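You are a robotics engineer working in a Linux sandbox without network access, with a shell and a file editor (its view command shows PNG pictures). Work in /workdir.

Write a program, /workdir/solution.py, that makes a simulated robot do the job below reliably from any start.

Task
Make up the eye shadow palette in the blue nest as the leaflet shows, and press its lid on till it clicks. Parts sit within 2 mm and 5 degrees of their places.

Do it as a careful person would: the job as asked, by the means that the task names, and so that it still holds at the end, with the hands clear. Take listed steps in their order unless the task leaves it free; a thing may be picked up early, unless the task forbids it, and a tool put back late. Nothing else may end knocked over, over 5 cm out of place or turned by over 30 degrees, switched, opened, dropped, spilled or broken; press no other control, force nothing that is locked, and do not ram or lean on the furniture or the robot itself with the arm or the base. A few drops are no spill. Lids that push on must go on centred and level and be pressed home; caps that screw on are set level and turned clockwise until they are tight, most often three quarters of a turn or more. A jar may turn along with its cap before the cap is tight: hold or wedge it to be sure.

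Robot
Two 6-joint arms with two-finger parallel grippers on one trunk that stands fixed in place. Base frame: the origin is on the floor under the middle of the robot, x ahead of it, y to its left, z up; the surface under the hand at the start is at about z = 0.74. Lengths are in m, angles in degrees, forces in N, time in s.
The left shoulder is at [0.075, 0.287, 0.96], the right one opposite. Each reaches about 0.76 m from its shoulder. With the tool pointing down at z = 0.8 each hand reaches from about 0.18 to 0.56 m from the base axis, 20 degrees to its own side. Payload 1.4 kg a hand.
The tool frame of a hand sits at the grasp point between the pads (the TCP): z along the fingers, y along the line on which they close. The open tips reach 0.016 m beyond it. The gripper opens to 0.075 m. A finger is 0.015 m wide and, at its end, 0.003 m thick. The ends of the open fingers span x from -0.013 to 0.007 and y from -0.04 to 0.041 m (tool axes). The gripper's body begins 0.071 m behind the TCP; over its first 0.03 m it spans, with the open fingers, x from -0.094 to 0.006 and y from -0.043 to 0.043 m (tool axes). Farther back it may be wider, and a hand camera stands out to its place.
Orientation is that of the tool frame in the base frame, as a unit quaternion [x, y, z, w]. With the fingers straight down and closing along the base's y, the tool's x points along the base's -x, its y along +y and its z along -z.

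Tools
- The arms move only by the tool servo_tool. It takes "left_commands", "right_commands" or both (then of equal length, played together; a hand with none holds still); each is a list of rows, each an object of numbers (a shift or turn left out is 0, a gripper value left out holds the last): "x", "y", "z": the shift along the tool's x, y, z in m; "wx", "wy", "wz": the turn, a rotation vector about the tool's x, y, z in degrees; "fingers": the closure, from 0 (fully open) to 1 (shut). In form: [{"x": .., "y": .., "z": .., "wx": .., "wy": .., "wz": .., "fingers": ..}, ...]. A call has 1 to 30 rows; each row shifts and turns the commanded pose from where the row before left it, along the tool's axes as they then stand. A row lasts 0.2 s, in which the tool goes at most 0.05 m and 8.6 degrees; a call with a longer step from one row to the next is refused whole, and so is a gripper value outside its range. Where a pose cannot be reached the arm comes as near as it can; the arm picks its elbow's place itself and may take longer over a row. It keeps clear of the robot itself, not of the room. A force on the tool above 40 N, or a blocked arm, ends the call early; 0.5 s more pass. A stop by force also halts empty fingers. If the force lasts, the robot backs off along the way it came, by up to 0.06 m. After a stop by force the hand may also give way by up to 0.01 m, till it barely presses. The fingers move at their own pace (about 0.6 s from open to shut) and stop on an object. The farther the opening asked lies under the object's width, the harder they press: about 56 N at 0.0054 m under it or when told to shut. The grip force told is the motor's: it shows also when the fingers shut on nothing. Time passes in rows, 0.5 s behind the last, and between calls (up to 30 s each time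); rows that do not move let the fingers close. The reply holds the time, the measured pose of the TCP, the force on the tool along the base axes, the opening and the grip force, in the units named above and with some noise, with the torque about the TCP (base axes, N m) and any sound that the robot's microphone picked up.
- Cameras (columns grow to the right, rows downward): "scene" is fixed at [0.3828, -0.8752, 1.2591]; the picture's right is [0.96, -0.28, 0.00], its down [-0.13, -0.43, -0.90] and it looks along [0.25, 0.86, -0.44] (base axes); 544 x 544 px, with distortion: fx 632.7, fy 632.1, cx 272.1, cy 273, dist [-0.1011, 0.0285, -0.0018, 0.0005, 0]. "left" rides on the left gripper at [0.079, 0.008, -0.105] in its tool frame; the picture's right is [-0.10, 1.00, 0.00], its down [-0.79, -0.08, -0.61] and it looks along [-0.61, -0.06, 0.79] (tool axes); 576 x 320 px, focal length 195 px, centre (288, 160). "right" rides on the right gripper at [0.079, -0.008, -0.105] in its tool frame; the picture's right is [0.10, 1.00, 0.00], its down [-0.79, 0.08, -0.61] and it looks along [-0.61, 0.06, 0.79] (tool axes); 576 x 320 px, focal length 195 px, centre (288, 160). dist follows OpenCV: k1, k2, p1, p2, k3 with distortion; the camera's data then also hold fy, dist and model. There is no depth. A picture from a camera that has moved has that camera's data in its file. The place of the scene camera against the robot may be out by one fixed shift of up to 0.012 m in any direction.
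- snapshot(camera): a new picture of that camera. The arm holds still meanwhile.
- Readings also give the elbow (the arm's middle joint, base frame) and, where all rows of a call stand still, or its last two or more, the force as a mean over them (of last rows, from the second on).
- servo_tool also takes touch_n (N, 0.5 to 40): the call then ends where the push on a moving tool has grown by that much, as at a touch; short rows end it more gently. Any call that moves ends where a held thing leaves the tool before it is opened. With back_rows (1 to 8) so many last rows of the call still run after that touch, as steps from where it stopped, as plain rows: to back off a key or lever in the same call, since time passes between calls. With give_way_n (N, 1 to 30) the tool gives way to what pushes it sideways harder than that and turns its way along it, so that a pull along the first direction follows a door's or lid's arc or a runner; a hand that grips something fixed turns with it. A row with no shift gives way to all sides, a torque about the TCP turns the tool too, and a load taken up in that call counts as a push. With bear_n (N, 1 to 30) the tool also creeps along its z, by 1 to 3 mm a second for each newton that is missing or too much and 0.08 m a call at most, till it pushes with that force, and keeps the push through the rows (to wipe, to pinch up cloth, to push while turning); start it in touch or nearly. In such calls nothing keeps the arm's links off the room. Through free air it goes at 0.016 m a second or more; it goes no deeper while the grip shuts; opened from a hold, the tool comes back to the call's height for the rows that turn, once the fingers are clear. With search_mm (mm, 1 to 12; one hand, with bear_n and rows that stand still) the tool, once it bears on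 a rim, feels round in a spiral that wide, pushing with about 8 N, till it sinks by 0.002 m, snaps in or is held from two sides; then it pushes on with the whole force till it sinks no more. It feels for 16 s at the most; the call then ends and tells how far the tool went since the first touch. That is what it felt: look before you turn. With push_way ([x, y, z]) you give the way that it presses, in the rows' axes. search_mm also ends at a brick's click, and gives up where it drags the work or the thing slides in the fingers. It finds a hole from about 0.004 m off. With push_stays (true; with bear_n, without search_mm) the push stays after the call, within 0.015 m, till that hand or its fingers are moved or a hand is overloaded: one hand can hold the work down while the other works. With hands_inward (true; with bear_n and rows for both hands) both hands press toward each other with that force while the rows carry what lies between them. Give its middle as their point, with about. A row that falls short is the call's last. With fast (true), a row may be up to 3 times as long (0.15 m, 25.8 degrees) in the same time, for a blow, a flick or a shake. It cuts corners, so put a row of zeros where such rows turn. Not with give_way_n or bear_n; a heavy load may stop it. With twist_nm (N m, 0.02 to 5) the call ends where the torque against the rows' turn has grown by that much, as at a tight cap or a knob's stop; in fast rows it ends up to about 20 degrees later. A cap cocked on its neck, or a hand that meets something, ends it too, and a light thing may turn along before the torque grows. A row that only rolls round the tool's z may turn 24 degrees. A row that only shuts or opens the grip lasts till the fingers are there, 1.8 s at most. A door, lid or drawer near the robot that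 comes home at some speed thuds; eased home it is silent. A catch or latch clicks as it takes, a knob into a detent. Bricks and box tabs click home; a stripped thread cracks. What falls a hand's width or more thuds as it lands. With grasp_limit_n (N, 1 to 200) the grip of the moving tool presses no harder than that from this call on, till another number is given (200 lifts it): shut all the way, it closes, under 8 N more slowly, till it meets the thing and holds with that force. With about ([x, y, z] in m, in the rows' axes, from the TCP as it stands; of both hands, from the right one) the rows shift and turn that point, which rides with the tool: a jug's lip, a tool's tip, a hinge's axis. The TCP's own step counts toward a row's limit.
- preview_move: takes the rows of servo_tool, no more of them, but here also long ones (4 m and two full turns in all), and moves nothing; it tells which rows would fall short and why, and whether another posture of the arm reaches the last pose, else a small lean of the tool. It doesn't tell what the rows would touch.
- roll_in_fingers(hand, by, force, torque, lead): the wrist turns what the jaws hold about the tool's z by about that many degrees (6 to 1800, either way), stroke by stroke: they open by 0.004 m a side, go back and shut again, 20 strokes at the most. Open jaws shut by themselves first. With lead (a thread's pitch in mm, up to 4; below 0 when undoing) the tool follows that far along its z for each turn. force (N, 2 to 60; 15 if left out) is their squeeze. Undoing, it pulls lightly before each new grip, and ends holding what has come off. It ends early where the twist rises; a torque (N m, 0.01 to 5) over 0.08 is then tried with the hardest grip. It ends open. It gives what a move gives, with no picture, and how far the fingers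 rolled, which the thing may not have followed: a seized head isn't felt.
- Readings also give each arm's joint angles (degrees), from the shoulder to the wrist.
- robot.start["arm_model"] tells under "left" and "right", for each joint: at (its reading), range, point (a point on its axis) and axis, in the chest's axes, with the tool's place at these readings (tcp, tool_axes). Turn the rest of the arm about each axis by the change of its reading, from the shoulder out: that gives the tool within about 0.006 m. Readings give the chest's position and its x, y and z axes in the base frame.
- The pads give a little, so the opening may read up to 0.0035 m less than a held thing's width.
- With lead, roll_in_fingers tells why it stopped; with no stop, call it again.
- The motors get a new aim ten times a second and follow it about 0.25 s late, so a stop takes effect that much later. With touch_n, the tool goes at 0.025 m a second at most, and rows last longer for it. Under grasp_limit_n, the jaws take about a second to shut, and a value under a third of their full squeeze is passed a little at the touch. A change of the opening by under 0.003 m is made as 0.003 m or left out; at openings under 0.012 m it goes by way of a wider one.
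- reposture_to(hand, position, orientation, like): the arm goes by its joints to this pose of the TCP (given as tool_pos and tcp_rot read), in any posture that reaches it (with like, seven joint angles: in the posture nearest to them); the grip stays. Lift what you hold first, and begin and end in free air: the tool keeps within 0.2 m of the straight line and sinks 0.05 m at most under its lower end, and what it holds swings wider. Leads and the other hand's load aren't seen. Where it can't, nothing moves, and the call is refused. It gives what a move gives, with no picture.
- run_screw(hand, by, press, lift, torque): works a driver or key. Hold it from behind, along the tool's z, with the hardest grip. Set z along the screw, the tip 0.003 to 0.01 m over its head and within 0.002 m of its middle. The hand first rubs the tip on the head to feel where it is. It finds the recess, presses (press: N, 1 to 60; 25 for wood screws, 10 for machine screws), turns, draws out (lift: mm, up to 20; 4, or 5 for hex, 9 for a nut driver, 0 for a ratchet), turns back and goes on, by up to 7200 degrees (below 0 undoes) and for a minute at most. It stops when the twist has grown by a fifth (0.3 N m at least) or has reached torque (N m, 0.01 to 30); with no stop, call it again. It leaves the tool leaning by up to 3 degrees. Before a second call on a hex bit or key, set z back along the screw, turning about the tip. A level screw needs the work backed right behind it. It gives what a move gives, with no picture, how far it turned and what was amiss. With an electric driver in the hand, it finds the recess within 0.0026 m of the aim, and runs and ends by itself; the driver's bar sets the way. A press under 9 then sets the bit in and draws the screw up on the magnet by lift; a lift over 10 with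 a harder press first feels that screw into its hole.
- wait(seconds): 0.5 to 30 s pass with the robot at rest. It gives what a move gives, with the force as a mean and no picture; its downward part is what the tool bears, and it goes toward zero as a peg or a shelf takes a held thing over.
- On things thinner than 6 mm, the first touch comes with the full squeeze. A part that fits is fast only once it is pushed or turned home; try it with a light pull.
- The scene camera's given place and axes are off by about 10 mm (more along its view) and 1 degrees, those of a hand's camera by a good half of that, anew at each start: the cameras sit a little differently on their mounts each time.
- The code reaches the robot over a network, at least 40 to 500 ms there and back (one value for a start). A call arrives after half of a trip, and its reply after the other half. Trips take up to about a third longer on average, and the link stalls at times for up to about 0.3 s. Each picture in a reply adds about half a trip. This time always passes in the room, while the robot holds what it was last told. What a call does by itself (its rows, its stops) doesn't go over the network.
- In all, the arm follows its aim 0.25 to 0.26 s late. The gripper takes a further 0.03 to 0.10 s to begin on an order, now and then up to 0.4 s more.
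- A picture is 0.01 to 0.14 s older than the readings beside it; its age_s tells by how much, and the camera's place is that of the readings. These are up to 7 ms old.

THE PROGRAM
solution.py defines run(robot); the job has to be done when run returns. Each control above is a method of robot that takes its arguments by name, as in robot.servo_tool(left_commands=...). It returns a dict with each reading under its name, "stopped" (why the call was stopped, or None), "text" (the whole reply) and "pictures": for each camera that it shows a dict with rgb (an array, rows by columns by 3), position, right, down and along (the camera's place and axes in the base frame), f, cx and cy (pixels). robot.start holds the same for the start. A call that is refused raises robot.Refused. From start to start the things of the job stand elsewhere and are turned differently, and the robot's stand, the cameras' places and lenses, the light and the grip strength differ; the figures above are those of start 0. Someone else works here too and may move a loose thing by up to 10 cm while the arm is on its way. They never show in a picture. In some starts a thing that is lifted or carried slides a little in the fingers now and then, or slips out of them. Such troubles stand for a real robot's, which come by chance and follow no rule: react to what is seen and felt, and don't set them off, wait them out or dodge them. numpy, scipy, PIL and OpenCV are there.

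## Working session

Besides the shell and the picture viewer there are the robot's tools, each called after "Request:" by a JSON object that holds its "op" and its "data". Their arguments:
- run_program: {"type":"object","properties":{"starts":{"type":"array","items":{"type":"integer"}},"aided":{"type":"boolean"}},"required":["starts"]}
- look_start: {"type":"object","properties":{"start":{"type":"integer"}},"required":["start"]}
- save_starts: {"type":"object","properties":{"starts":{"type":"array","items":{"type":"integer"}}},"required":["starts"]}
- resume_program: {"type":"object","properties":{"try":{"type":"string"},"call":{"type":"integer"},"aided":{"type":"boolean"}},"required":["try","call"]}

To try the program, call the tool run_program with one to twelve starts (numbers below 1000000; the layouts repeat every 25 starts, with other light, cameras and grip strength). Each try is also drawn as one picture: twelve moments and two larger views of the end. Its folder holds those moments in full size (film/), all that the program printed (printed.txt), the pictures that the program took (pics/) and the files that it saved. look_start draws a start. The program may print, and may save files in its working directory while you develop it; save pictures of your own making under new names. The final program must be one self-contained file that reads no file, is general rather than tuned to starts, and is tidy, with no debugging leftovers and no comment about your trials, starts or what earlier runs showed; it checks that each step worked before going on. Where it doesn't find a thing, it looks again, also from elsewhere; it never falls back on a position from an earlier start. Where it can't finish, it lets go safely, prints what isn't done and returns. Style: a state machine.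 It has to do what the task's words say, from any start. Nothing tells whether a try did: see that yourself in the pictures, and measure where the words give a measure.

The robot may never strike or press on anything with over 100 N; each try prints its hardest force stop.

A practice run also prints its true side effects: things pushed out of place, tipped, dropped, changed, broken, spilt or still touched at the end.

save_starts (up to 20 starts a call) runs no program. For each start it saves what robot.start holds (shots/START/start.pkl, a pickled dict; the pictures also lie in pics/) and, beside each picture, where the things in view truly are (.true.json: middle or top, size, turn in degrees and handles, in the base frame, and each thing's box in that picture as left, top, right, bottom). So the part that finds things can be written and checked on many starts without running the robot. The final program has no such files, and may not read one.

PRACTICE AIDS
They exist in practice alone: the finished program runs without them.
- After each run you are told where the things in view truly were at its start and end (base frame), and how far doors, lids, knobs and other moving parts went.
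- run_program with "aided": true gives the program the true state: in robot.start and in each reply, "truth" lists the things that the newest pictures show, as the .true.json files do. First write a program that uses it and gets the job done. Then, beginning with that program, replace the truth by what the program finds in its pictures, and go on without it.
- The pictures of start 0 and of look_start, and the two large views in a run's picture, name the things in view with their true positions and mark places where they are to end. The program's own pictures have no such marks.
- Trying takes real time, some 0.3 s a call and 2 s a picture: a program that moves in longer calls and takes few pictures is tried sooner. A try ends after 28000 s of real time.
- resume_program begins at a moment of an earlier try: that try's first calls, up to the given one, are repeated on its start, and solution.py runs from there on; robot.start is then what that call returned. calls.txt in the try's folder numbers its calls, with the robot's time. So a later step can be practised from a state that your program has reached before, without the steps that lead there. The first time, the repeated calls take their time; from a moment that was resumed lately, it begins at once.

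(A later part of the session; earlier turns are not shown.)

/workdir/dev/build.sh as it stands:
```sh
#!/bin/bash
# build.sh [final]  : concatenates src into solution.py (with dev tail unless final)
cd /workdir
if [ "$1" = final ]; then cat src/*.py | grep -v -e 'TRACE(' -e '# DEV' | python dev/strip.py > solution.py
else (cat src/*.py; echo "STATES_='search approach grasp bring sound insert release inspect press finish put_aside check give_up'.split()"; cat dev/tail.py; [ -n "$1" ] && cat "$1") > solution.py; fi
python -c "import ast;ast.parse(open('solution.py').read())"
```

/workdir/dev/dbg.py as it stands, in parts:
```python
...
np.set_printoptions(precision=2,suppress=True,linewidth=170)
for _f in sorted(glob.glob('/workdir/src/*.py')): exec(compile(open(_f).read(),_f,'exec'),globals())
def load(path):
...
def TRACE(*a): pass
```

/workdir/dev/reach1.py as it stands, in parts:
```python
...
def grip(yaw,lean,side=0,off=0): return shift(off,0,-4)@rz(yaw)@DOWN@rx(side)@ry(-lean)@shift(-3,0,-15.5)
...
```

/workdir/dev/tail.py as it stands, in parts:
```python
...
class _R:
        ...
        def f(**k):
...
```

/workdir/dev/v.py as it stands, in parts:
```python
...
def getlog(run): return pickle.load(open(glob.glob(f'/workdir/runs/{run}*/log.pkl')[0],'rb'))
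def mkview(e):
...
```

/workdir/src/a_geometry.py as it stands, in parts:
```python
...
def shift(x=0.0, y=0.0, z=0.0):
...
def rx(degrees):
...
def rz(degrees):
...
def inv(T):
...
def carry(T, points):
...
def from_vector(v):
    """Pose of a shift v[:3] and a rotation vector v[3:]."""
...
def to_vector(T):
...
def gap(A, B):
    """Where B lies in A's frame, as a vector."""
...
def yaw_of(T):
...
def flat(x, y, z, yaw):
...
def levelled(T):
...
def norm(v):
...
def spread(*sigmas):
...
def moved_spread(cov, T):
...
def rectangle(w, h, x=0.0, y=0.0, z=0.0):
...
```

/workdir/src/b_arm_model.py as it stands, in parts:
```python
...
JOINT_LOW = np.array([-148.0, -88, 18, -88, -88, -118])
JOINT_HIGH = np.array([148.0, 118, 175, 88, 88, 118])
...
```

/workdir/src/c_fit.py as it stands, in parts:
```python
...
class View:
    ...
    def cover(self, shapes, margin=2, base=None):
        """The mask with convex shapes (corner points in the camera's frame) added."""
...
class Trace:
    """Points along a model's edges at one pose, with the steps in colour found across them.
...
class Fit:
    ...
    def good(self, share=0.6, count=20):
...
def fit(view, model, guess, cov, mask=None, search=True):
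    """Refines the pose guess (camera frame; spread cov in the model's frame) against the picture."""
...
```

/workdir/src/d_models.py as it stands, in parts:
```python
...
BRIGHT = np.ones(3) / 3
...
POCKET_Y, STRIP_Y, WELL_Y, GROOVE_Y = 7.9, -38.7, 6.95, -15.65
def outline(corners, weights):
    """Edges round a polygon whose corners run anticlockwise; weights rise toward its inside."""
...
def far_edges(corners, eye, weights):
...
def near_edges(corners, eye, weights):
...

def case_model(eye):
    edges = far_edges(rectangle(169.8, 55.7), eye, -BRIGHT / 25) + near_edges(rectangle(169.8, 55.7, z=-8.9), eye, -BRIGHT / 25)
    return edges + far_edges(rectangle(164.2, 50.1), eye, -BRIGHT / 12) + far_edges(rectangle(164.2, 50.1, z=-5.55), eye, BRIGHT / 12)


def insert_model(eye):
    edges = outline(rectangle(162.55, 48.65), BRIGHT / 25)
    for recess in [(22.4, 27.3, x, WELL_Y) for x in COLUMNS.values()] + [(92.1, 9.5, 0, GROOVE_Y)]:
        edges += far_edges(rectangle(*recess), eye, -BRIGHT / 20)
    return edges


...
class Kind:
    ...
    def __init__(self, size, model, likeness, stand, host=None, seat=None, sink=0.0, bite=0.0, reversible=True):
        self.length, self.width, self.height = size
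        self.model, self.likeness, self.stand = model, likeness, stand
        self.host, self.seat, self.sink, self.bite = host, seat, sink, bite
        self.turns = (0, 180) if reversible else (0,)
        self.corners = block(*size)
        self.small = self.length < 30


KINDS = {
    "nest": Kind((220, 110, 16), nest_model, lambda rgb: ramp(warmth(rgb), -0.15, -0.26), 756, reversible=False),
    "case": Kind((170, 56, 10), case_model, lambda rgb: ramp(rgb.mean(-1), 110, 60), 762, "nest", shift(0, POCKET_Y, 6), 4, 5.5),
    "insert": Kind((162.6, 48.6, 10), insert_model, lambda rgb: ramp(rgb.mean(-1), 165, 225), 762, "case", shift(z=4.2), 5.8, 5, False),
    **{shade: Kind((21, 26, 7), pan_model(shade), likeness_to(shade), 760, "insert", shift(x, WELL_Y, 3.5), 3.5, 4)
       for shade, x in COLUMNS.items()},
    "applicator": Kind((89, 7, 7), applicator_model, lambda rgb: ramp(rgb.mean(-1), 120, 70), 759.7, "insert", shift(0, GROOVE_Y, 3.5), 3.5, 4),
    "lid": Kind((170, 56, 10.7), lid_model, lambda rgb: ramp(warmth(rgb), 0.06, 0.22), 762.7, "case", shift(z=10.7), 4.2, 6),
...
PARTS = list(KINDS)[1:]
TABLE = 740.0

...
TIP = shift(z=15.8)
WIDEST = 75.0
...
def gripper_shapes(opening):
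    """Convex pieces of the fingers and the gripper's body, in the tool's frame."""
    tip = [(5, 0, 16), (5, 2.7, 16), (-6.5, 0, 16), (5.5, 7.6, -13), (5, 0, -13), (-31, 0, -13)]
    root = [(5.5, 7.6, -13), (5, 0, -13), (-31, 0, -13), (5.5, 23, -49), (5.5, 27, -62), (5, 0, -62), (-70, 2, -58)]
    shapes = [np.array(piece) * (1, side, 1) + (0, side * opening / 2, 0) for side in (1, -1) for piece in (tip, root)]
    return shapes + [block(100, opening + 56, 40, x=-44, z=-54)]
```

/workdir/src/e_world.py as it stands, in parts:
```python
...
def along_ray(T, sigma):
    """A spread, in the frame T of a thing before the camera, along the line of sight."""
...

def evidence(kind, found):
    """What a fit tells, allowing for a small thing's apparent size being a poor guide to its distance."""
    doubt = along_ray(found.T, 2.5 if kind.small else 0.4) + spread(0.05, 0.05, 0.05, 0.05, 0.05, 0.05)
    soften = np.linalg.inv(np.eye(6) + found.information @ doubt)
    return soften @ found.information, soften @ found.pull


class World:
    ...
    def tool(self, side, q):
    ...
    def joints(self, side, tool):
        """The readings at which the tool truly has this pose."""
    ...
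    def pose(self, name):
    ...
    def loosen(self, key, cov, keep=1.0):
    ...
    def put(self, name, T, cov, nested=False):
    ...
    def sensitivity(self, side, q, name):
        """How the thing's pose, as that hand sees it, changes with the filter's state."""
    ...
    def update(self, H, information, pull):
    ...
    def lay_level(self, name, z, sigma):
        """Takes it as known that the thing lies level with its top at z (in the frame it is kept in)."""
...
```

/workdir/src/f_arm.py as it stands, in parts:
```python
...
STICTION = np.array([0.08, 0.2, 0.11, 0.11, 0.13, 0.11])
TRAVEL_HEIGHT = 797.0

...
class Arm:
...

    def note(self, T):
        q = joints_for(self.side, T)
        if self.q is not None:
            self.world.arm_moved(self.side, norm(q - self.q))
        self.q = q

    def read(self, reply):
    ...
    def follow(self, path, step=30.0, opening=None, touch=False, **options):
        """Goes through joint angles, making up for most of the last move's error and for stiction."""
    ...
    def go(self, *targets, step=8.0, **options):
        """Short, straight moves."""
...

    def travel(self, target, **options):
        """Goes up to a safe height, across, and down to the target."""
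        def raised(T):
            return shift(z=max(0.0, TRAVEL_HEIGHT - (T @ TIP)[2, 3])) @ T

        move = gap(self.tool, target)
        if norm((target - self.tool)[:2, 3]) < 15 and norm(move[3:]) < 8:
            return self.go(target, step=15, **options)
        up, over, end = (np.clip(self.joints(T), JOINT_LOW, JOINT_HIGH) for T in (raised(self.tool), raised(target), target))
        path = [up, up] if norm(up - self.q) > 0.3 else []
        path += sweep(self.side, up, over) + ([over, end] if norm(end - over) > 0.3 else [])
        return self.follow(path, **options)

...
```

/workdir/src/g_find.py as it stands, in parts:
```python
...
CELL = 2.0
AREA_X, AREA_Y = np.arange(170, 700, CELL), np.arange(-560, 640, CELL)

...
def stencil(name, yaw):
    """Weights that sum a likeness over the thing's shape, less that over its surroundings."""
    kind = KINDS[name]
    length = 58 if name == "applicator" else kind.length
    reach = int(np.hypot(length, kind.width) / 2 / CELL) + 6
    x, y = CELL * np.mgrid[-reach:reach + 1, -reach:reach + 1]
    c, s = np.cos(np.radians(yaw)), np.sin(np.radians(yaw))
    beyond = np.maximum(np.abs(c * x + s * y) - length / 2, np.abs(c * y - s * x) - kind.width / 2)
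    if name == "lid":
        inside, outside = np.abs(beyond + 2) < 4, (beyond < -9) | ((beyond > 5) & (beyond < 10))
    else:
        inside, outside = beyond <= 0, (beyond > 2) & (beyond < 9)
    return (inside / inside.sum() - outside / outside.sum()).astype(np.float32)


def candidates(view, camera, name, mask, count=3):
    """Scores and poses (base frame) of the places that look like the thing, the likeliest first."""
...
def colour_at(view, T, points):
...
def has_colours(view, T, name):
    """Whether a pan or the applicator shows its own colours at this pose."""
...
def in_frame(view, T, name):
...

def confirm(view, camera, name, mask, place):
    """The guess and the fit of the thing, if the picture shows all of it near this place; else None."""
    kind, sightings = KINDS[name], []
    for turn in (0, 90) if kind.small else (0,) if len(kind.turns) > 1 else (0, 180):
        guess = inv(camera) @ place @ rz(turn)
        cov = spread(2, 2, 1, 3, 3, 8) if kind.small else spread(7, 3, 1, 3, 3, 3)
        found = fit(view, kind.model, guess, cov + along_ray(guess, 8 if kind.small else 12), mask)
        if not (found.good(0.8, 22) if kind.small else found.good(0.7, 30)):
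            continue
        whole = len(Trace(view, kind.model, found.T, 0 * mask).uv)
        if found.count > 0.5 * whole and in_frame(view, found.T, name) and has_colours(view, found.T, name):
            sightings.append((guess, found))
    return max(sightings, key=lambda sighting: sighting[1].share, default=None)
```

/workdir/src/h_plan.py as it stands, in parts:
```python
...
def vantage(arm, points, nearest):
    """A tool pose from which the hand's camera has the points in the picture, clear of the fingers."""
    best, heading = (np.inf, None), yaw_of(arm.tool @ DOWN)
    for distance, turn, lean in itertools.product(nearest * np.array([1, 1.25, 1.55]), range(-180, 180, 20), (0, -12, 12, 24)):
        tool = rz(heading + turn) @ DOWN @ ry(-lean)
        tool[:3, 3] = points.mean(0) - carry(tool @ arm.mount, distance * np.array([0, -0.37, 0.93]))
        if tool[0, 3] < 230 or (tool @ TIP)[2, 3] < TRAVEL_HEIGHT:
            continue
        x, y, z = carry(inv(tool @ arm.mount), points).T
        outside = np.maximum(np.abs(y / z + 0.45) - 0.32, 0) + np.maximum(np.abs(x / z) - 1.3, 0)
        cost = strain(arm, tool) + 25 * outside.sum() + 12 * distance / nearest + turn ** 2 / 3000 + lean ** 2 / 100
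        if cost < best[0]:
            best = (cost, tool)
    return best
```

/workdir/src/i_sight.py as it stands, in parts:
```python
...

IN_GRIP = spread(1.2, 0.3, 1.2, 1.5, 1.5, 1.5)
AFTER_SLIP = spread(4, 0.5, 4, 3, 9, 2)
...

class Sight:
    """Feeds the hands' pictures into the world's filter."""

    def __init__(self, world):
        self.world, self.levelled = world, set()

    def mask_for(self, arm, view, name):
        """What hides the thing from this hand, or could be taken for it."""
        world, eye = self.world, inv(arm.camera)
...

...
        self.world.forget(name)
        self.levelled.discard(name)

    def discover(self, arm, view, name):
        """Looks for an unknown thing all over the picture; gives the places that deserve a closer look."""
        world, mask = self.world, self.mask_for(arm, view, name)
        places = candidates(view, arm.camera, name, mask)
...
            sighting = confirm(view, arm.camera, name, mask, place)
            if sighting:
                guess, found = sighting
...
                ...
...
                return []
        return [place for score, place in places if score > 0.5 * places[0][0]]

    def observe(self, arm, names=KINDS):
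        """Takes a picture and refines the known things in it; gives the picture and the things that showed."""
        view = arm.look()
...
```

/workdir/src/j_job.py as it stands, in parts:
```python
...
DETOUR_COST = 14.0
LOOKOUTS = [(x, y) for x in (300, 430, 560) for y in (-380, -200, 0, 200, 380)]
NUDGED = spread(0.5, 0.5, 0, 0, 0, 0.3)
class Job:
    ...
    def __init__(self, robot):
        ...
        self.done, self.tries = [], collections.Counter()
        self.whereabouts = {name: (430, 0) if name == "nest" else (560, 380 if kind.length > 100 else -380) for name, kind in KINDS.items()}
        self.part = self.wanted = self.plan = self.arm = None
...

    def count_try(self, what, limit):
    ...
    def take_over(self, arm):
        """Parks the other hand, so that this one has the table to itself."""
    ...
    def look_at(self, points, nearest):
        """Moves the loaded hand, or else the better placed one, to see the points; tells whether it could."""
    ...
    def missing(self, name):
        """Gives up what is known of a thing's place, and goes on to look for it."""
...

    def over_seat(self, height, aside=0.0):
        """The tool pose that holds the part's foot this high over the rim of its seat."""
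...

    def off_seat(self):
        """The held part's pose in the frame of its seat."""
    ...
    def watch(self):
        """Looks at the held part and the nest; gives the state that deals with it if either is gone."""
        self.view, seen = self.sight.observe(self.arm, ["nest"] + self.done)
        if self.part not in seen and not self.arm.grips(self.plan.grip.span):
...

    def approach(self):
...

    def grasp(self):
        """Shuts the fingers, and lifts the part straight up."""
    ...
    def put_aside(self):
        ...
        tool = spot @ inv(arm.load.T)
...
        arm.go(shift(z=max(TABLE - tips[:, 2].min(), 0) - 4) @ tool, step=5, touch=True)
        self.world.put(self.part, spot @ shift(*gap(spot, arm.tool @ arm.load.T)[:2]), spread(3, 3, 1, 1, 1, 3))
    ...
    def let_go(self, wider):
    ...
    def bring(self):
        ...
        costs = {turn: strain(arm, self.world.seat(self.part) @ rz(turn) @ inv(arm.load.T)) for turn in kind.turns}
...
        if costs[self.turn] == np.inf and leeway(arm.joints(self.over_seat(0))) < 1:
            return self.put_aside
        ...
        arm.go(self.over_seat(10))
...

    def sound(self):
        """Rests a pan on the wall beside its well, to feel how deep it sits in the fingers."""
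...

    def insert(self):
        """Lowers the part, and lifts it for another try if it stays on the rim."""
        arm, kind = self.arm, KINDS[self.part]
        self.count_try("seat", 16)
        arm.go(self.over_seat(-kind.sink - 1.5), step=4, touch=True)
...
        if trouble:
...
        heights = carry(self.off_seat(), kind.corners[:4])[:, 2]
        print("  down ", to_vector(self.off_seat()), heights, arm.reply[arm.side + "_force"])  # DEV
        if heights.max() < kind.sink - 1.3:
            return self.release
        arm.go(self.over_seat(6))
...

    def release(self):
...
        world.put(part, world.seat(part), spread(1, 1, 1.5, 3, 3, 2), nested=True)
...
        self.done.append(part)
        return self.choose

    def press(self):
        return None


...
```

View /workdir/start0/pics/000_scene.png

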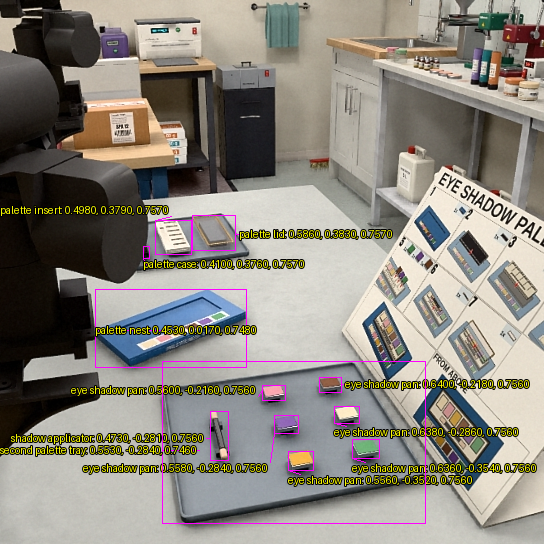

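```bash
cd /workdir
python - <<'E'
def sub(p,*pairs):
    p='/workdir/src/'+p;s=open(p).read()
    for a,b in pairs:
        assert a in s,(p,a)
        s=s.replace(a,b)
    open(p,'w').write(s)
open('/workdir/dev/ed.py','w').write('''def sub(p,*pairs):
    p='/workdir/src/'+p;s=open(p).read()
    for a,b in pairs:
        assert s.count(a)==1,(p,s.count(a),a)
        s=s.replace(a,b)
    open(p,'w').write(s)
def between(p,a,b,new):
    p='/workdir/src/'+p;s=open(p).read()
    i=s.index(a);j=s.index(b,i) if b else len(s)
    open(p,'w').write(s[:i]+new+s[j:])
''')
exec(open('/workdir/dev/ed.py').read())
between('d_models.py','def case_model','def insert_model','''def case_model(eye):
    edges = far_edges(rectangle(169.8, 55.7), eye, -BRIGHT / 25)
    if norm(eye) > 240:
        return edges + near_edges(rectangle(169.8, 55.7, z=-8.9), eye, -BRIGHT / 25) + far_edges(rectangle(164.2, 50.1), eye, -BRIGHT / 12)
    return edges + outline(rectangle(164.2, 50.1), -BRIGHT / 12)


''')
sub('d_models.py',('x=-44, z=-54)','x=-44, z=-68)'),('TABLE = 740.0','TABLE, TRAY_FLOOR = 740.0, 743.0'),
 ('"insert", shift(x, WELL_Y, 3.5), 3.5, 4)','"insert", shift(x, WELL_Y, 3.5), 3.5, 3.8)'),('shift(0, GROOVE_Y, 3.5), 3.5, 4)','shift(0, GROOVE_Y, 3.5), 3.5, 4.8)'),
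 ("self.small = self.length < 30","self.small, self.thin = self.length < 30, self.height < 8"))
between('e_world.py','def evidence','    soften =','''def evidence(kind, found):
    """What a fit tells, allowing for a small thing's outline being a poor guide to its distance and tilt."""
    if kind.small:
        doubt = along_ray(found.T, 4 * (norm(found.T[:3, 3]) / 140) ** 2) + spread(0.2, 0.2, 0.2, 6, 6, 1)
    else:
        doubt = along_ray(found.T, 0.4) + spread(0.1, 0.1, 0.1, 0.05, 0.05, 0.05)
''')
sub('g_find.py',('np.arange(-560, 640, CELL)','np.arange(-540, 560, CELL)'),
('''    else:
        inside, outside = beyond <= 0, (beyond > 2) & (beyond < 9)
''','''    else:
        rim = 4 if name == "case" else 0
        inside, outside = (beyond <= 0) * (1 + rim * (beyond > -7)), (beyond > 2) & (beyond < 9)
'''))
sub('h_plan.py',("if tool[0, 3] < 230 or (tool @ TIP)[2, 3] < TRAVEL_HEIGHT:","if tool[0, 3] < 230 or max(abs(tool[1, 3]), abs((tool @ arm.mount)[1, 3])) > 440 or (tool @ TIP)[2, 3] < TRAVEL_HEIGHT:"))
between('i_sight.py','IN_GRIP =','class Sight','''IN_GRIP = spread(1.0, 0.3, 0.4, 0.7, 1.0, 1.0)
AFTER_SLIP = spread(3, 0.5, 4, 3, 9, 2)


class Load:
    """A part in the fingers, with its pose T in the tool's frame."""

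    def __init__(self, name, T):
        self.name, self.kind = name, KINDS[name]
        self.T = self.prior = T

    def refresh(self, view, mount):
        """Refines the pose from the hand's picture; tells whether the part shows in the fingers."""
        upright = pose(turn=self.T[:3, :3])
        for doubt in (IN_GRIP if self.kind.thin else IN_GRIP + spread(0, 0.5, 1, 3, 1, 0), AFTER_SLIP):
            guess, cov = inv(mount) @ self.prior, moved_spread(doubt, upright)
            found = fit(view, self.kind.model, guess, 2 * cov + spread(*[0.5] * 6))
            TRACE(view, "held", self.name, guess, found)
            if found.good(0.6, 8):
                information, pull = evidence(self.kind, found)
                self.T = self.prior @ from_vector(np.linalg.solve(np.linalg.inv(cov) + information, pull))
                if doubt is AFTER_SLIP or not self.kind.thin:
                    self.prior = self.T
                return True
        return False


''')
sub('i_sight.py',("if score > 0.5 * places[0][0]]","if score > max(0.15, 0.5 * places[0][0])]"),
("""    def lose(self, name):""","""    def felt_floor(self, arm, name):
        \"\"\"Takes it as known that the fingertips rest on the floor beside the thing.\"\"\"
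        world, kind = self.world, KINDS[name]
        above = world.pose(name)[2, 3] - arm.lowest_tip(arm.tool)
        error = min((kind.stand - TRAY_FLOOR - above, kind.height - above), key=abs)
        print("  felt", round(above, 1), round(error, 1))  # DEV
        information = np.diag([0, 0, 0.15 ** -2, 0, 0, 0])
        world.update(world.sensitivity(arm.side, arm.q, name), information, information @ (0, 0, error, 0, 0, 0))

    def lose(self, name):"""))
sub('f_arm.py',("""    def note(self, T):""","""    def lowest_tip(self, tool):
        return carry(tool @ TIP, rectangle(11.5, self.opening + 3, x=-0.7))[:, 2].min()

    def note(self, T):"""),
("""    def travel(self, target, **options):""","""    def land(self, above, close, target):
        \"\"\"Comes down slowly onto something, with every joint turning the same way each time.\"\"\"
        path = [self.joints(above) + SIDESTEP, self.joints(close), self.joints(target)]
        return self.follow([np.clip(q, JOINT_LOW, JOINT_HIGH) for q in path], 2.5, touch=True)

    def travel(self, target, **options):"""),
("TRAVEL_HEIGHT =","SIDESTEP = np.array([0.3, 0, 0, 0, 0.6, 0.6])\nTRAVEL_HEIGHT ="))
between('j_job.py','    def over_seat','    def off_seat','''    def over_seat(self, height):
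        """The tool pose that holds the part's foot this high over the rim of its seat."""
        x, y, yaw = self.lead
        seat = levelled(self.world.seat(self.part)) @ flat(x, y, KINDS[self.part].sink + height, yaw)
        return seat @ rz(self.turn) @ inv(self.arm.load.T)

''')
sub('j_job.py',("self.direct, self.turn = True, 0","self.direct, self.turn, self.lead = True, 0, np.zeros(3)"),
("self.view, seen = self.sight.observe(self.arm, [\"nest\"] + self.done)","seen = self.sight.observe(self.arm, [\"nest\"] + self.done)[1]"),
("        self.turn = min(costs, key=costs.get)\n","        self.turn, self.lead = min(costs, key=costs.get), np.zeros(3)\n"),
("        return self.watch() or self.align\n\n    def sound","        return self.watch() or self.insert\n\n    def sound"),
("""        tips = carry(tool @ TIP, [(0, side * arm.opening / 2, 0) for side in (1, -1)])
        arm.go(shift(z=max(TABLE - tips[:, 2].min(), 0) - 4) @ tool""","""        arm.go(shift(z=max(TABLE - arm.lowest_tip(tool), 0) - 5) @ tool"""))
between('j_job.py','    def approach','    def grasp','''    def at_part(self, height):
        return shift(z=height) @ levelled(self.world.pose(self.part)) @ self.plan.grip.tool

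    def approach(self):
        """Lowers the open fingers round the part, by sight."""
        part, arm = self.part, self.plan.arm
        self.take_over(arm)
        if not arm.calibrated and not self.look_at(carry(self.world.pose(part), KINDS[part].corners), 250):
            return self.missing(part)
        arm.travel(self.at_part(42), opening=min(self.plan.grip.span + 12, WIDEST))
        for height in (18, 9, 2):
            if part not in self.sight.observe(arm)[1]:
                return self.missing(part)
            arm.go(self.at_part(height))
        return self.feel if KINDS[part].thin and part not in self.world.nested else self.centre

    def feel(self):
        """Lowers the fingertips onto the floor beside a thin part, to know how deep they will grip it."""
        part, arm = self.part, self.arm
        if part not in self.sight.observe(arm)[1]:
            return self.missing(part)
        depth = 19 if self.world.pose(part)[2, 3] > KINDS[part].stand - 5 else 9
        for target in (self.at_part(-depth - more) for more in (0, 6, 12)):
            arm.go(target, step=4, touch=True)
            if arm.lowest_tip(arm.tool) > arm.lowest_tip(target) + 3.2:
                self.sight.felt_floor(arm, part)
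                break
        arm.go(self.at_part(0), step=5)
        return self.centre

    def centre(self):
        """Corrects the open fingers' place until they stand evenly round the part, at the right depth."""
        arm = self.arm
        for patience in np.arange(1, 2.5, 0.15):
            if self.part not in self.sight.observe(arm)[1]:
                return self.missing(self.part)
            target = self.at_part(0)
            error = gap(target @ TIP, arm.tool @ TIP)
            rise = (arm.tool @ TIP - target @ TIP)[2, 3]
            print("  off", error, round(rise, 1))  # DEV
            if abs(error[0]) < 2 * patience and abs(error[1]) < 1.3 * patience and abs(rise) < 0.7 * patience:
                return self.grasp
            arm.go(target)
        arm.go(self.at_part(30))
        return self.choose

''')
between('j_job.py','    def sound','    def press','''    def insert(self):
        """Lowers the part into its seat; if it stays on the rim, corrects the aim for another try."""
        arm, kind = self.arm, KINDS[self.part]
        self.count_try("seat", 20)
        arm.land(self.over_seat(7), self.over_seat(3), self.over_seat(-kind.sink - 3))
        self.world.loosen("nest", NUDGED)
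        trouble = self.watch()
        if trouble:
            return trouble
        off = self.off_seat()
        print("  down ", to_vector(off), carry(off, kind.corners[:4])[:, 2], arm.reply[arm.side + "_force"], self.lead)  # DEV
        if carry(off, kind.corners[:4])[:, 2].max() < kind.sink - 1.3:
            return self.release
        self.lead = np.clip(self.lead - 0.65 * np.array([off[0, 3], off[1, 3], yaw_of(off)]), -3, 3)
        return self.insert

    def release(self):
        """Lets go of the seated part and looks at how it lies."""
        world, part = self.world, self.part
        self.let_go(4)
        world.put(part, world.seat(part), spread(1, 1, 1.5, 3, 3, 2), nested=True)
        self.sight.observe(self.arm)
        print("  lies ", gap(world.seat(part), world.pose(part)))  # DEV
        if not KINDS[part].thin:
            world.lay_level(part, (inv(world.pose("nest")) @ world.seat(part))[2, 3], 0.1)
        self.done.append(part)
        return self.choose

''')
E
sed -i 's/search approach grasp bring sound insert release/search approach grasp bring put_aside/' dev/build.sh; sed -i 's/put_aside inspect press finish put_aside/put_aside inspect press finish/' dev/build.sh; dev/build.sh; cd dev; cat > t6.py <<'E'
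from v import *
L=getlog('013')
for k in (2,3,5,6,9,10):
    e=L[k];v=mkview(e)
    for n in ('case','insert','lid'):
        t0=time.time();c=candidates(v,e['cam'],n,v.hidden);r=[confirm(v,e['cam'],n,v.hidden,p) for s,p in c]
        print(k,n,[(round(s,2),p[:2,3].tolist(),x and round(x[1].share,2)) for (s,p),x in zip(c,r)],round(time.time()-t0,1))
for k in (11,12,13,14,15,17,19,20,21):
    e=L[k];v=mkview(e);v.hidden=v.cover([carry(inv(e['mount']),s) for s in gripper_shapes(e['opening'])],2,0*v.hidden);f=[f for f in e['fits'] if f[1]=='case'][-1]
    r=fit(v,case_model,f[3],spread(2,2,2,2,2,2));print(k,to_vector(e['mount']@r.T@rx(180))[:3],gap(f[3],r.T),r.share)
E
python t6.py
```

```text
2 case [(0.27, [612.0, 322.0], None), (0.21, [572.0, 250.0], None), (0.2, [620.0, 290.0], None)] 0.4
2 insert [(0.67, [502.0, 312.0], 0.93), (0.46, [490.0, 346.0], 0.7), (0.43, [512.0, 280.0], 0.78)] 0.4
2 lid [(0.65, [588.0, 340.0], None), (0.42, [600.0, 308.0], None), (0.4, [578.0, 372.0], None)] 0.3
3 case [(0.28, [620.0, 318.0], None), (0.22, [582.0, 246.0], None), (0.21, [608.0, 352.0], None)] 0.3
3 insert [(0.62, [506.0, 310.0], 0.93), (0.43, [496.0, 342.0], 0.7), (0.42, [518.0, 278.0], 0.72)] 0.4
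3 lid [(0.46, [594.0, 338.0], None), (0.31, [606.0, 306.0], None), (0.3, [584.0, 370.0], None)] 0.3
5 case [(0.24, [484.0, 440.0], None), (0.19, [516.0, 452.0], None), (0.18, [506.0, 496.0], None)] 0.3
5 insert [(0.17, [460.0, 376.0], None), (0.17, [472.0, 342.0], 0.96), (0.16, [452.0, 412.0], None)] 0.4
5 lid [(0.2, [562.0, 348.0], None), (0.15, [598.0, 416.0], None), (0.11, [486.0, 386.0], None)] 0.3
6 case [(0.41, [394.0, 268.0], 0.76), (0.3, [378.0, 312.0], None), (0.27, [366.0, 346.0], None)] 0.3
6 insert [(0.82, [478.0, 298.0], 0.93), (0.57, [466.0, 330.0], 0.72), (0.51, [490.0, 266.0], 0.77)] 0.4
6 lid [(0.36, [560.0, 328.0], None), (0.25, [512.0, 310.0], None), (0.24, [572.0, 296.0], None)] 0.3
9 case [] 0.2
9 insert [(0.51, [488.0, 296.0], None), (0.45, [494.0, 264.0], None), (0.4, [504.0, -108.0], None)] 0.4
9 lid [(0.48, [564.0, 328.0], 0.86), (0.31, [552.0, 360.0], None), (0.29, [576.0, 296.0], None)] 0.3
10 case [(0.92, [394.0, 266.0], 0.81), (0.6, [382.0, 298.0], None), (0.59, [406.0, 234.0], None)] 0.3
10 insert [(0.82, [478.0, 296.0], 0.82), (0.55, [490.0, 264.0], None), (0.5, [466.0, 328.0], None)] 0.4
10 lid [(0.28, [560.0, 326.0], None), (0.19, [512.0, 308.0], None), (0.18, [548.0, 360.0], None)] 0.3
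11 [-10.45  -2.15  47.64] [ 0.04 -0.08  0.33  0.16 -0.04  0.03] 0.8762851762184266
12 [-14.47  -0.76  23.96] [ 0.16 -0.09  0.39 -0.04  0.04 -0.  ] 0.9204855813588263
13 [-14.99  -0.61  16.71] [ 0.14 -0.01  0.17 -0.38 -0.32 -0.06] 0.9103865604446536
14 [-14.76   0.9    9.8 ] [ 0.13 -0.04 -0.06  0.33 -0.12 -0.04] 0.9028810386360672
15 [-13.67   0.33   8.93] [ 0.24  0.06  0.14 -0.79 -0.13 -0.02] 0.8638657395325675
17 [-13.63   0.1    9.29] [ 0.5   0.04  0.32 -0.93  0.2   0.04] 0.8192704869337243
19 [-13.62   0.09   9.19] [ 1.43  0.09  0.4  -1.32  0.17  0.01] 0.8352718232854246
20 [-13.61   0.09   9.11] [ 1.45  0.1   0.5  -1.56  0.12  0.  ] 0.830959608020538
21 [-13.75  -2.03  41.47] [-1.31  0.01 -0.3   0.17 -0.52 -0.06] 0.8892322757853619
```

```bash
cd /workdir && python - <<'E'
exec(open('/workdir/dev/ed.py').read())
between('i_sight.py','        for score, place in places:\n            sighting','    def observe','''        sightings = [sighting for _, place in places for sighting in confirm(view, arm.camera, name, mask, place)]
        if not sightings:
            return [place for score, place in places if score > max(0.15, 0.5 * places[0][0])]
        guess, found = max(sightings, key=lambda sighting: sighting[1].share)
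        doubt = spread(50, 50, 0.1, 0.05, 0.05, 30) if name == "nest" else spread(50, 50, 7, 4, 4, 30)
        world.put(name, arm.camera @ guess, doubt)
        world.update(world.sensitivity(arm.side, arm.q, name), *evidence(KINDS[name], found))
        TRACE(view, name, name, guess, found)
        return []

''')
between('g_find.py','def confirm',None,'''def confirm(view, camera, name, mask, place):
    """The guesses and fits by which the picture shows the whole thing near this place."""
    kind = KINDS[name]
    for turn in (0, 90) if kind.small else (0,) if len(kind.turns) > 1 else (0, 180):
        guess = inv(camera) @ place @ rz(turn)
        cov = spread(2, 2, 1, 3, 3, 8) if kind.small else spread(7, 3, 1, 3, 3, 3)
        found = fit(view, kind.model, guess, cov + along_ray(guess, 8 if kind.small else 12), mask)
        if found.good(0.82 if kind.small or name == "insert" else 0.72, 22 if kind.small else 30):
            whole = len(Trace(view, kind.model, found.T, 0 * mask).uv)
            if found.count > 0.5 * whole and in_frame(view, found.T, name) and has_colours(view, found.T, name):
                yield guess, found
''')
sub('j_job.py',("(560, 380 if kind.length > 100 else -380)","(520, 320 if kind.length > 100 else -320)"),("for y in (-380, -200, 0, 200, 380)","for y in (-360, -180, 0, 180, 360)"))
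E
dev/build.sh
```

```text
(no output)
```

Request:
{"op": "run_program", "data": {"starts": [3], "aided": true}}

```text
start 3: the program ran to its end; ended at 339 s after 223 calls; force stops 0; side effects: none; picture: runs/015_start3/film.png
truly, at the start (base frame, m): palette nest middle [0.439, -0.026, 0.748], turned 49.0 degrees; palette case middle [0.413, 0.27, 0.757], turned -70.0 degrees; palette insert middle [0.496, 0.3, 0.757], turned -70.0 degrees; eye shadow pan middle [0.619, -0.268, 0.756], turned -93.0 degrees; eye shadow pan middle [0.616, -0.336, 0.756], turned -93.0 degrees; eye shadow pan middle [0.613, -0.403, 0.756], turned -93.0 degrees; eye shadow pan middle [0.54, -0.264, 0.756], turned -93.0 degrees; eye shadow pan middle [0.536, -0.332, 0.756], turned -93.0 degrees; eye shadow pan middle [0.533, -0.4, 0.756], turned -93.0 degrees; shadow applicator middle [0.451, -0.328, 0.756], turned -93.0 degrees; palette lid middle [0.579, 0.331, 0.757], turned -70.0 degrees; yellow t-shirt middle [0.31, -0.686, 0.775], its own corners (two of the hem, then the upper outer ends) [[0.305, -0.767, 0.742], [0.287, -0.691, 0.741], [0.408, -0.67, 0.741], [0.237, -0.747, 0.743]], the middle of its top edge [0.362, -0.594, 0.742], 17% lying open; first palette tray middle [0.496, 0.3, 0.75], turned -70.0 degrees; second palette tray middle [0.531, -0.332, 0.746], turned -93.0 degrees
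truly, at the end (base frame, m): palette nest middle [0.439, -0.026, 0.748], turned 49.0 degrees; palette case middle [0.433, -0.021, 0.757], turned -131.0 degrees; palette insert middle [0.434, -0.021, 0.761], turned 49.0 degrees; eye shadow pan middle [0.619, -0.268, 0.756], turned -93.0 degrees; eye shadow pan middle [0.385, -0.066, 0.765], turned -131.0 degrees; eye shadow pan middle [0.613, -0.403, 0.756], turned -93.0 degrees; eye shadow pan middle [0.404, -0.046, 0.765], turned -131.0 degrees; eye shadow pan middle [0.536, -0.332, 0.756], turned -93.0 degrees; eye shadow pan middle [0.527, -0.4, 0.756], turned -93.0 degrees; shadow applicator middle [0.451, -0.328, 0.756], turned -93.0 degrees; palette lid middle [0.579, 0.331, 0.757], turned -70.0 degrees; first palette tray middle [0.496, 0.3, 0.75], turned -70.0 degrees; second palette tray middle [0.531, -0.332, 0.746], turned -93.0 degrees; yellow t-shirt middle [0.31, -0.686, 0.775], its own corners (two of the hem, then the upper outer ends) [[0.305, -0.767, 0.742], [0.287, -0.691, 0.741], [0.408, -0.67, 0.741], [0.237, -0.747, 0.743]], the middle of its top edge [0.362, -0.594, 0.742], 17% lying open; gift box middle [0.19, 0.74, 0.885], turned 0.0 degrees
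truly, parts that move: gift box lid turns from 0 (shut) to 115 (open) degrees: 110 at the start, 110 to 110 on the way, 110 at the end
1 -0. ] [0.8 0.5 0.  0.3] [0.6, -0.5, 1.1] [ 0.6  0.7 -0. ]
  lies  [ 0.2 -0.   0.8 -2.9  0.4 -0.1]
  plan left 0 True (0, 0, 0, 14)
[approach insert c44 p20]
  off [ 0.2  1.  -2.4 -0.1 -0.1  0.1] 2.4
  off [ 0.6  0.2  0.1 -0.   0.  -0.3] -0.1
[grasp insert c54 p25]
  width 48.2 22.0
  in hand [-0.8 -0.   1.6  2.3 -0.3 -0.2]
[bring insert c58 p26]
  down  [ 2.5 -0.1  5.  -0.7 -0.9  0.4] [4.1 6.6 6.  3.5] [0.6, 0.5, 2.3] [0. 0. 0.]
  down  [-1.   0.4  2.1 -0.  -0.2 -0.1] [1.9 2.4 2.3 1.8] [1.0, -0.6, 2.6] [-1.6  0.1 -0.3]
  lies  [-0.3 -0.8 -0.1  0.   0.   0.2]
[search cream c70 p31]
  plan right 8 True (270, 16, 0, 0)
[approach cream c75 p33]
  felt 14.1 2.9
  off [ 0.9 -0.2  4.   0.1  0.2 -0.1] -4.1
  off [-0.8 -0.1  0.5  0.1 -0.1 -0. ] -0.3
[grasp cream c88 p39]
  width 0.0 44.3
[search cream c92 p39]
  plan right 8 True (270, 16, 0, 0)
[approach cream c96 p41]
  felt 15.5 1.5
  off [ 1.8 -1.2  3.3 -0.   0.1  0. ] -3.7
  off [-2.  -1.3 -1.7 -0.  -0.3  0. ] 2.2
  off [ 2.3 -0.6  1.   0.1  0.1 -0.1] -1.6
  off [-2.8 -0.4 -3.2  0.  -0.4  0. ] 3.9
  off [ 5.9  1.   5.7 -0.1  0.7  0. ] -7.1
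  off [-3.2  0.5 -3.7 -0.  -0.4 -0.1] 4.5
  off [-0.4  0.5 -0.6 -0.1 -0.  -0.1] 0.7
[grasp cream c119 p52]
  width 19.8 23.2
  in hand [ 0.1  0.8 -0.4  0.  -0.  -0.1]
[bring cream c123 p53]
  down  [-0.1  1.2  1.8 -0.1  0.   0.5] [1.8 1.8 1.7 1.7] [0.3, 0.3, 4.5] [0. 0. 0.]
  lies  [-0.5  0.3 -0.3  0.7 -0.1  0.3]
[search pink c133 p57]
  plan right 0 True (0, 0, 0, 0)
[approach pink c137 p59]
  felt 15.7 1.3
  off [ 0.1  0.6  5.4 -0.3  0.3 -0.2] -5.4
  off [-0.2  1.   1.9 -0.4  0.1  0.1] -1.9
  off [-0.2 -0.1 -0.3  0.   0.1  0.2] 0.3
[grasp pink c152 p66]
  width 25.1 22.4
  in hand [-0.5  0.  -0.1  0.   0.   0.1]
[bring pink c156 p67]
  down  [ 3.3  1.5  4.7  0.  -0.8  0.4] [4.6 4.9 4.9 4.6] [0.6, 0.1, 3.8] [0. 0. 0.]
  down  [-0.3 -1.6  4.5 -0.2 -0.4 -0.4] [4.4 4.6 4.5 4.4] [-0.1, 0.8, 2.4] [-2.2 -1.  -0.3]
  down  [ 1.  -1.2  4.3 -0.1 -0.7  0.1] [4.2 4.5 4.4 4.2] [-0.7, -0.3, 2.1] [-2.   0.1  0. ]
  down  [ 0.1  1.7  4.7  0.2 -0.8  0. ] [4.5 4.8 4.9 4.6] [0.3, -0.6, 2.5] [-2.6  0.9 -0. ]
  down  [-0.6 -0.3  1.1 -0.2 -0.4  0.1] [1.1 1.2 1.2 1. ] [0.0, 0.2, -0.1] [-2.6 -0.2 -0.1]
  lies  [ 0.1 -0.2  0.1  0.   0.3 -0.1]
  plan right 0 True (0, 0, 0, 0)
[approach gold c173 p75]
  felt 15.7 1.3
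  off [-0.2  0.5  4.6 -0.3 -0.1  0. ] -4.6
  off [0.3 0.1 0.7 0.  0.  0. ] -0.7
[grasp gold c186 p81]
  width 0.0 25.0
[search gold c190 p81]
Not done: the gold is nowhere to be seen
```

```bash
cd /workdir/dev && grep -n "" ../runs/015_start3/calls.txt | sed -n '84,92p;183,192p' | cut -c1-260; RAW=1 python v.py 015 36,38,51,52,65,66,78,80,81 4 220,60,140,110 3 0.8; cat > t7.py <<'E'
from v import *
L=getlog('015')
for k in (35,36,37,38,39,51,52,65,66,78,79,80):
    e=L[k];tool=e['cam']@inv(e['mount']);print(k,(tool@TIP)[:3,3],[(t['centre'],t['yaw'],t['tilt']) for t in e['truth'] if 'pan' in t['name'] and norm(np.array(t['centre'][:2])*1e3-tool[:2,3])<30])
E
python t7.py
```

```text
84:84 139.4 s servo_tool
85:85 141.6 s servo_tool
86:86 141.7 s snapshot
87:87 142.9 s servo_tool
88:88 143.0 s snapshot
89:89 145.7 s servo_tool
90:90 146.8 s wait
91:91 148.0 s servo_tool
92:92 149.9 s servo_tool
183:183 274.2 s servo_tool
184:184 274.2 s snapshot
185:185 275.5 s servo_tool
186:186 275.6 s snapshot
187:187 278.5 s servo_tool
188:188 279.6 s wait
189:189 280.8 s servo_tool
190:190 282.9 s servo_tool
191:191 287.5 s servo_tool
192:192 287.6 s snapshot
36 approach cream right cream:1.00/34 brown:1.00/34 green:1.00/37
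38 approach cream right cream:1.00/34 brown:1.00/34 green:1.00/37
51 approach cream right cream:0.80/28 brown:1.00/34 green:1.00/39
52 grasp cream right held:0.88/21
65 approach pink right nest:0.47/23 pink:1.00/41 brown:1.00/43 purple:1.00/72 applicator:0.99/119
66 grasp pink right held:0.88/23
78 approach gold right gold:1.00/41 purple:1.00/26 green:1.00/44 applicator:1.00/21
80 approach gold right gold:1.00/40 purple:1.00/26 green:1.00/44 applicator:1.00/19
81 search gold right brown:1.00/12 purple:1.00/18 green:1.00/12 applicator:0.98/28
35 [ 601.86 -330.7   764.93] [([0.616, -0.336, 0.756], -93.0, 0)]
36 [ 603.86 -332.02  758.78] [([0.616, -0.336, 0.756], -93.0, 0)]
37 [ 602.07 -332.11  753.42] [([0.616, -0.336, 0.756], -93.0, 0)]
38 [ 602.85 -331.73  757.43] [([0.616, -0.336, 0.756], -93.0, 0)]
39 [ 483.03 -324.21  965.3 ] []
51 [ 604.35 -334.38  758.18] [([0.616, -0.337, 0.756], -90.0, 0)]
52 [ 604.62 -333.26  785.76] [([0.616, -0.337, 0.783], -91.0, 0)]
65 [ 529.77 -264.11  756.23] [([0.54, -0.264, 0.756], -93.0, 0)]
66 [ 530.64 -263.08  786.19] [([0.541, -0.264, 0.786], -93.0, 0)]
78 [ 523.37 -399.44  757.07] [([0.533, -0.4, 0.756], -93.0, 0)]
79 [ 522.64 -399.46  751.46] [([0.533, -0.4, 0.756], -93.0, 0)]
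80 [ 523.33 -399.65  755.35] [([0.533, -0.4, 0.756], -93.0, 0)]
```

View /tmp/a.png

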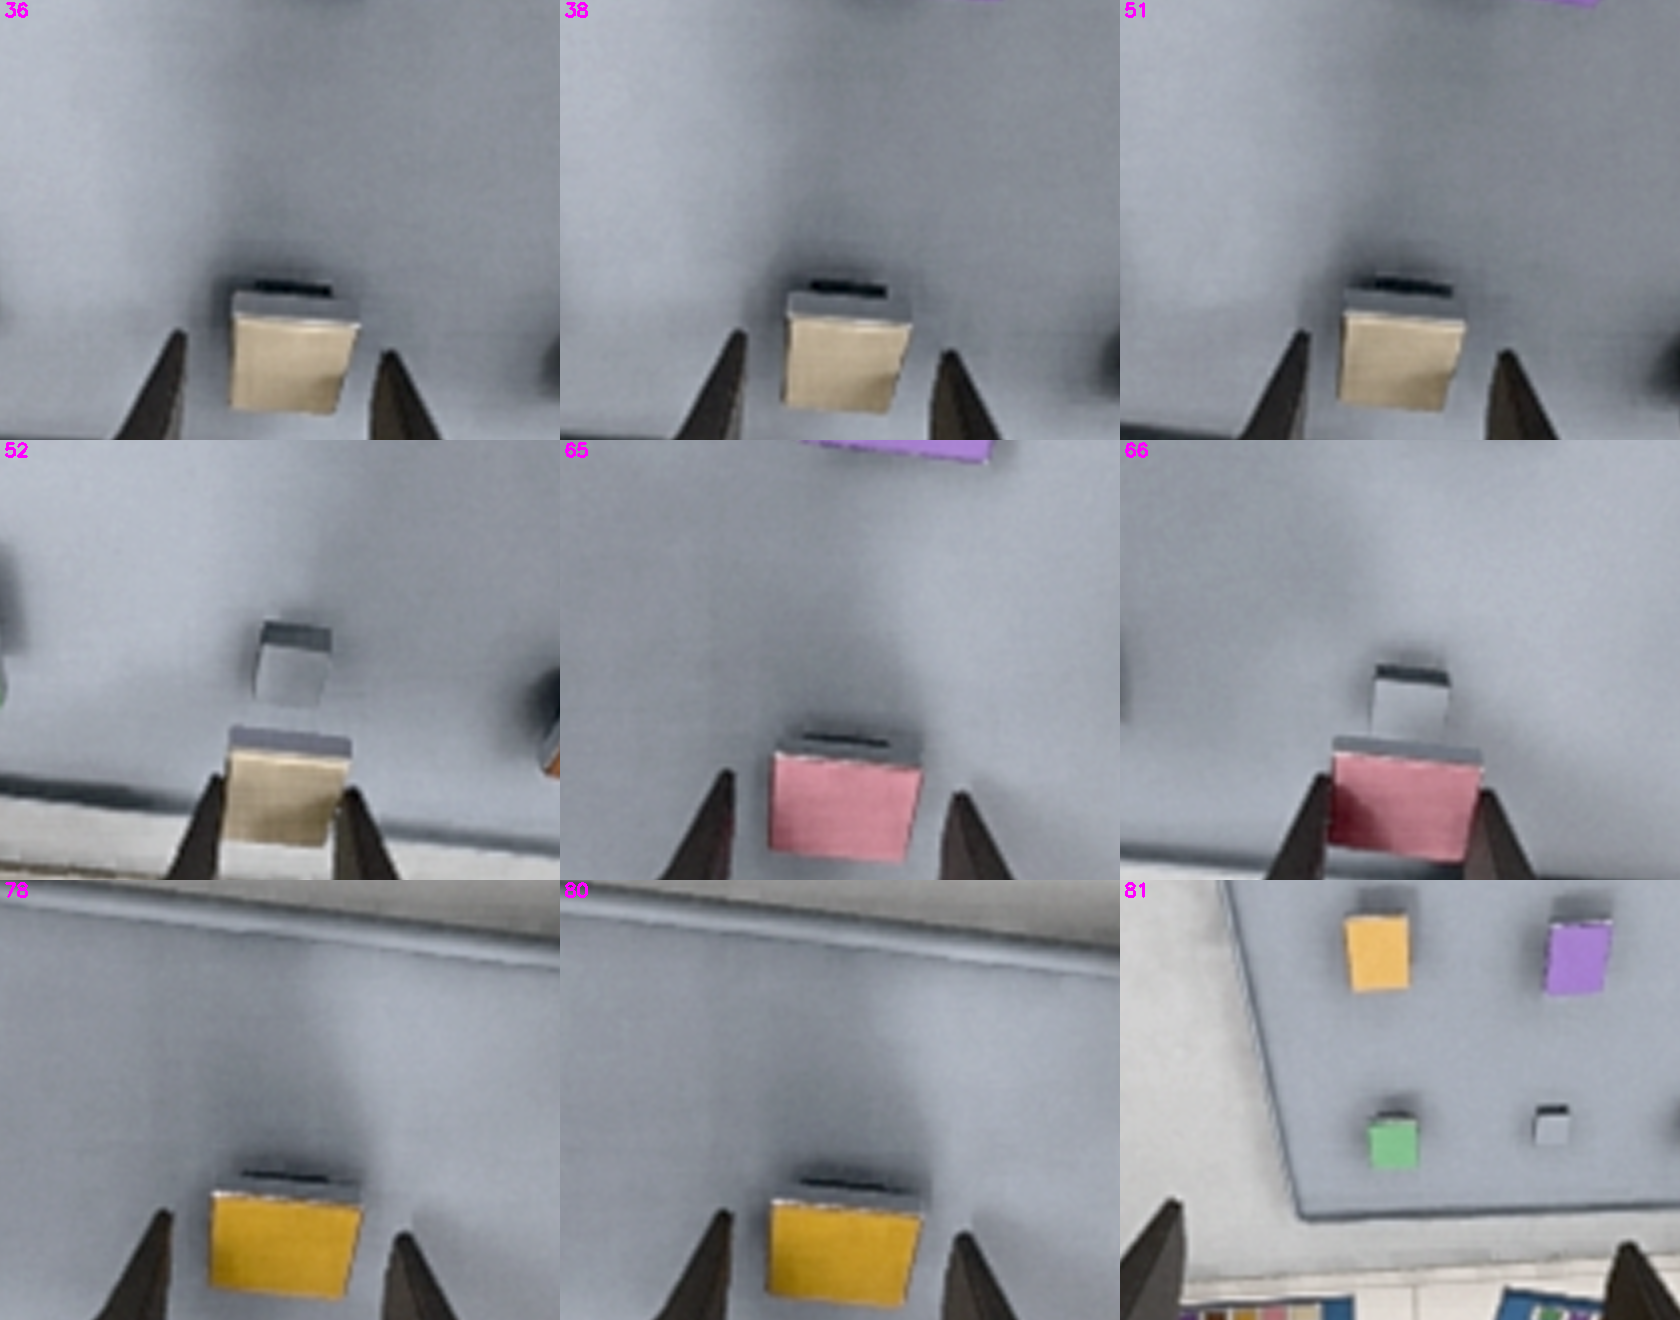

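```bash
cd /workdir && cat > dev/x2.py <<'E'

def run(robot):
    def p(r): print(r['time_s'],r['right_tool_pos'],r['right_gripper_width'],r['right_grasp_force'],r['right_force'],[(t['centre'],t['yaw'],t['tilt']) for t in r.get('truth',[]) if 'pan' in t['name'] and t['centre'][1]<-.39 and t['centre'][0]<.56])
    p(robot.wait(seconds=0.5))
    r=robot.servo_tool(right_commands=[{'fingers':1.0},{}],grasp_limit_n=25);p(r);print(r['text'])
    r=robot.snapshot(camera='right');print([(t['centre'],t['yaw'],t['tilt']) for t in r.get('truth',[]) if 'pan' in t['name']])
E
dev/build.sh dev/x2.py; cd dev; cat > t8.py <<'E'
from v import *
L=getlog('015');print(len(L))
for k in range(81,88):
    e=L[k];v=mkview(e)
    c=candidates(v,e['cam'],'gold',v.hidden);print(k,[(round(s,2),p[:2,3].tolist()) for s,p in c])
    for s,p in c[:1]:
        for turn in (0,90):
            g=inv(e['cam'])@p@rz(turn);f=fit(v,KINDS['gold'].model,g,spread(2,2,1,3,3,8)+along_ray(g,8));print('  ',f.share,f.count,colour_at(v,f.T,rectangle(12,15)),has_colours(v,f.T,'gold'))
E
python t8.py
```

```text
97
81 [(0.39, [516.0, -402.0])]
   1.0 18 [230.5  176.59  92.69] True
   0.4652828963282344 9 [213.67 169.21 103.48] True
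82 [(0.19, [518.0, -398.0])]
   1.0 35 [214.75 156.57  35.56] False
   0.5899027303553775 26 [164.1  138.8   74.41] True
83 [(0.28, [514.0, -398.0]), (0.17, [444.0, -70.0])]
   0.5 4 [201.48 162.67 107.42] True
   0.49999999999999994 5 [212.64 172.61 104.92] True
84 [(0.43, [518.0, -396.0])]
   1.0 16 [235.15 179.71  93.67] True
   0.49999999999999994 7 [220.01 170.92  98.34] True
85 [(0.27, [508.0, -400.0]), (0.16, [434.0, -72.0])]
   0.8535533905932737 5 [212.54 173.26 113.04] True
   0.8750000000000001 7 [217.57 176.82 116.34] True
86 [(0.47, [516.0, -396.0]), (0.3, [446.0, -62.0])]
   0.5711309833764794 6 [208.95 165.22  95.81] True
   0.38396425434090714 4 [190.58 154.4   85.76] True
87 [(0.16, [444.0, -64.0])]
   0.8734013676289095 6 [196.47 176.54 151.42] False
   0.0 0 [245.37 215.71 176.35] True
```

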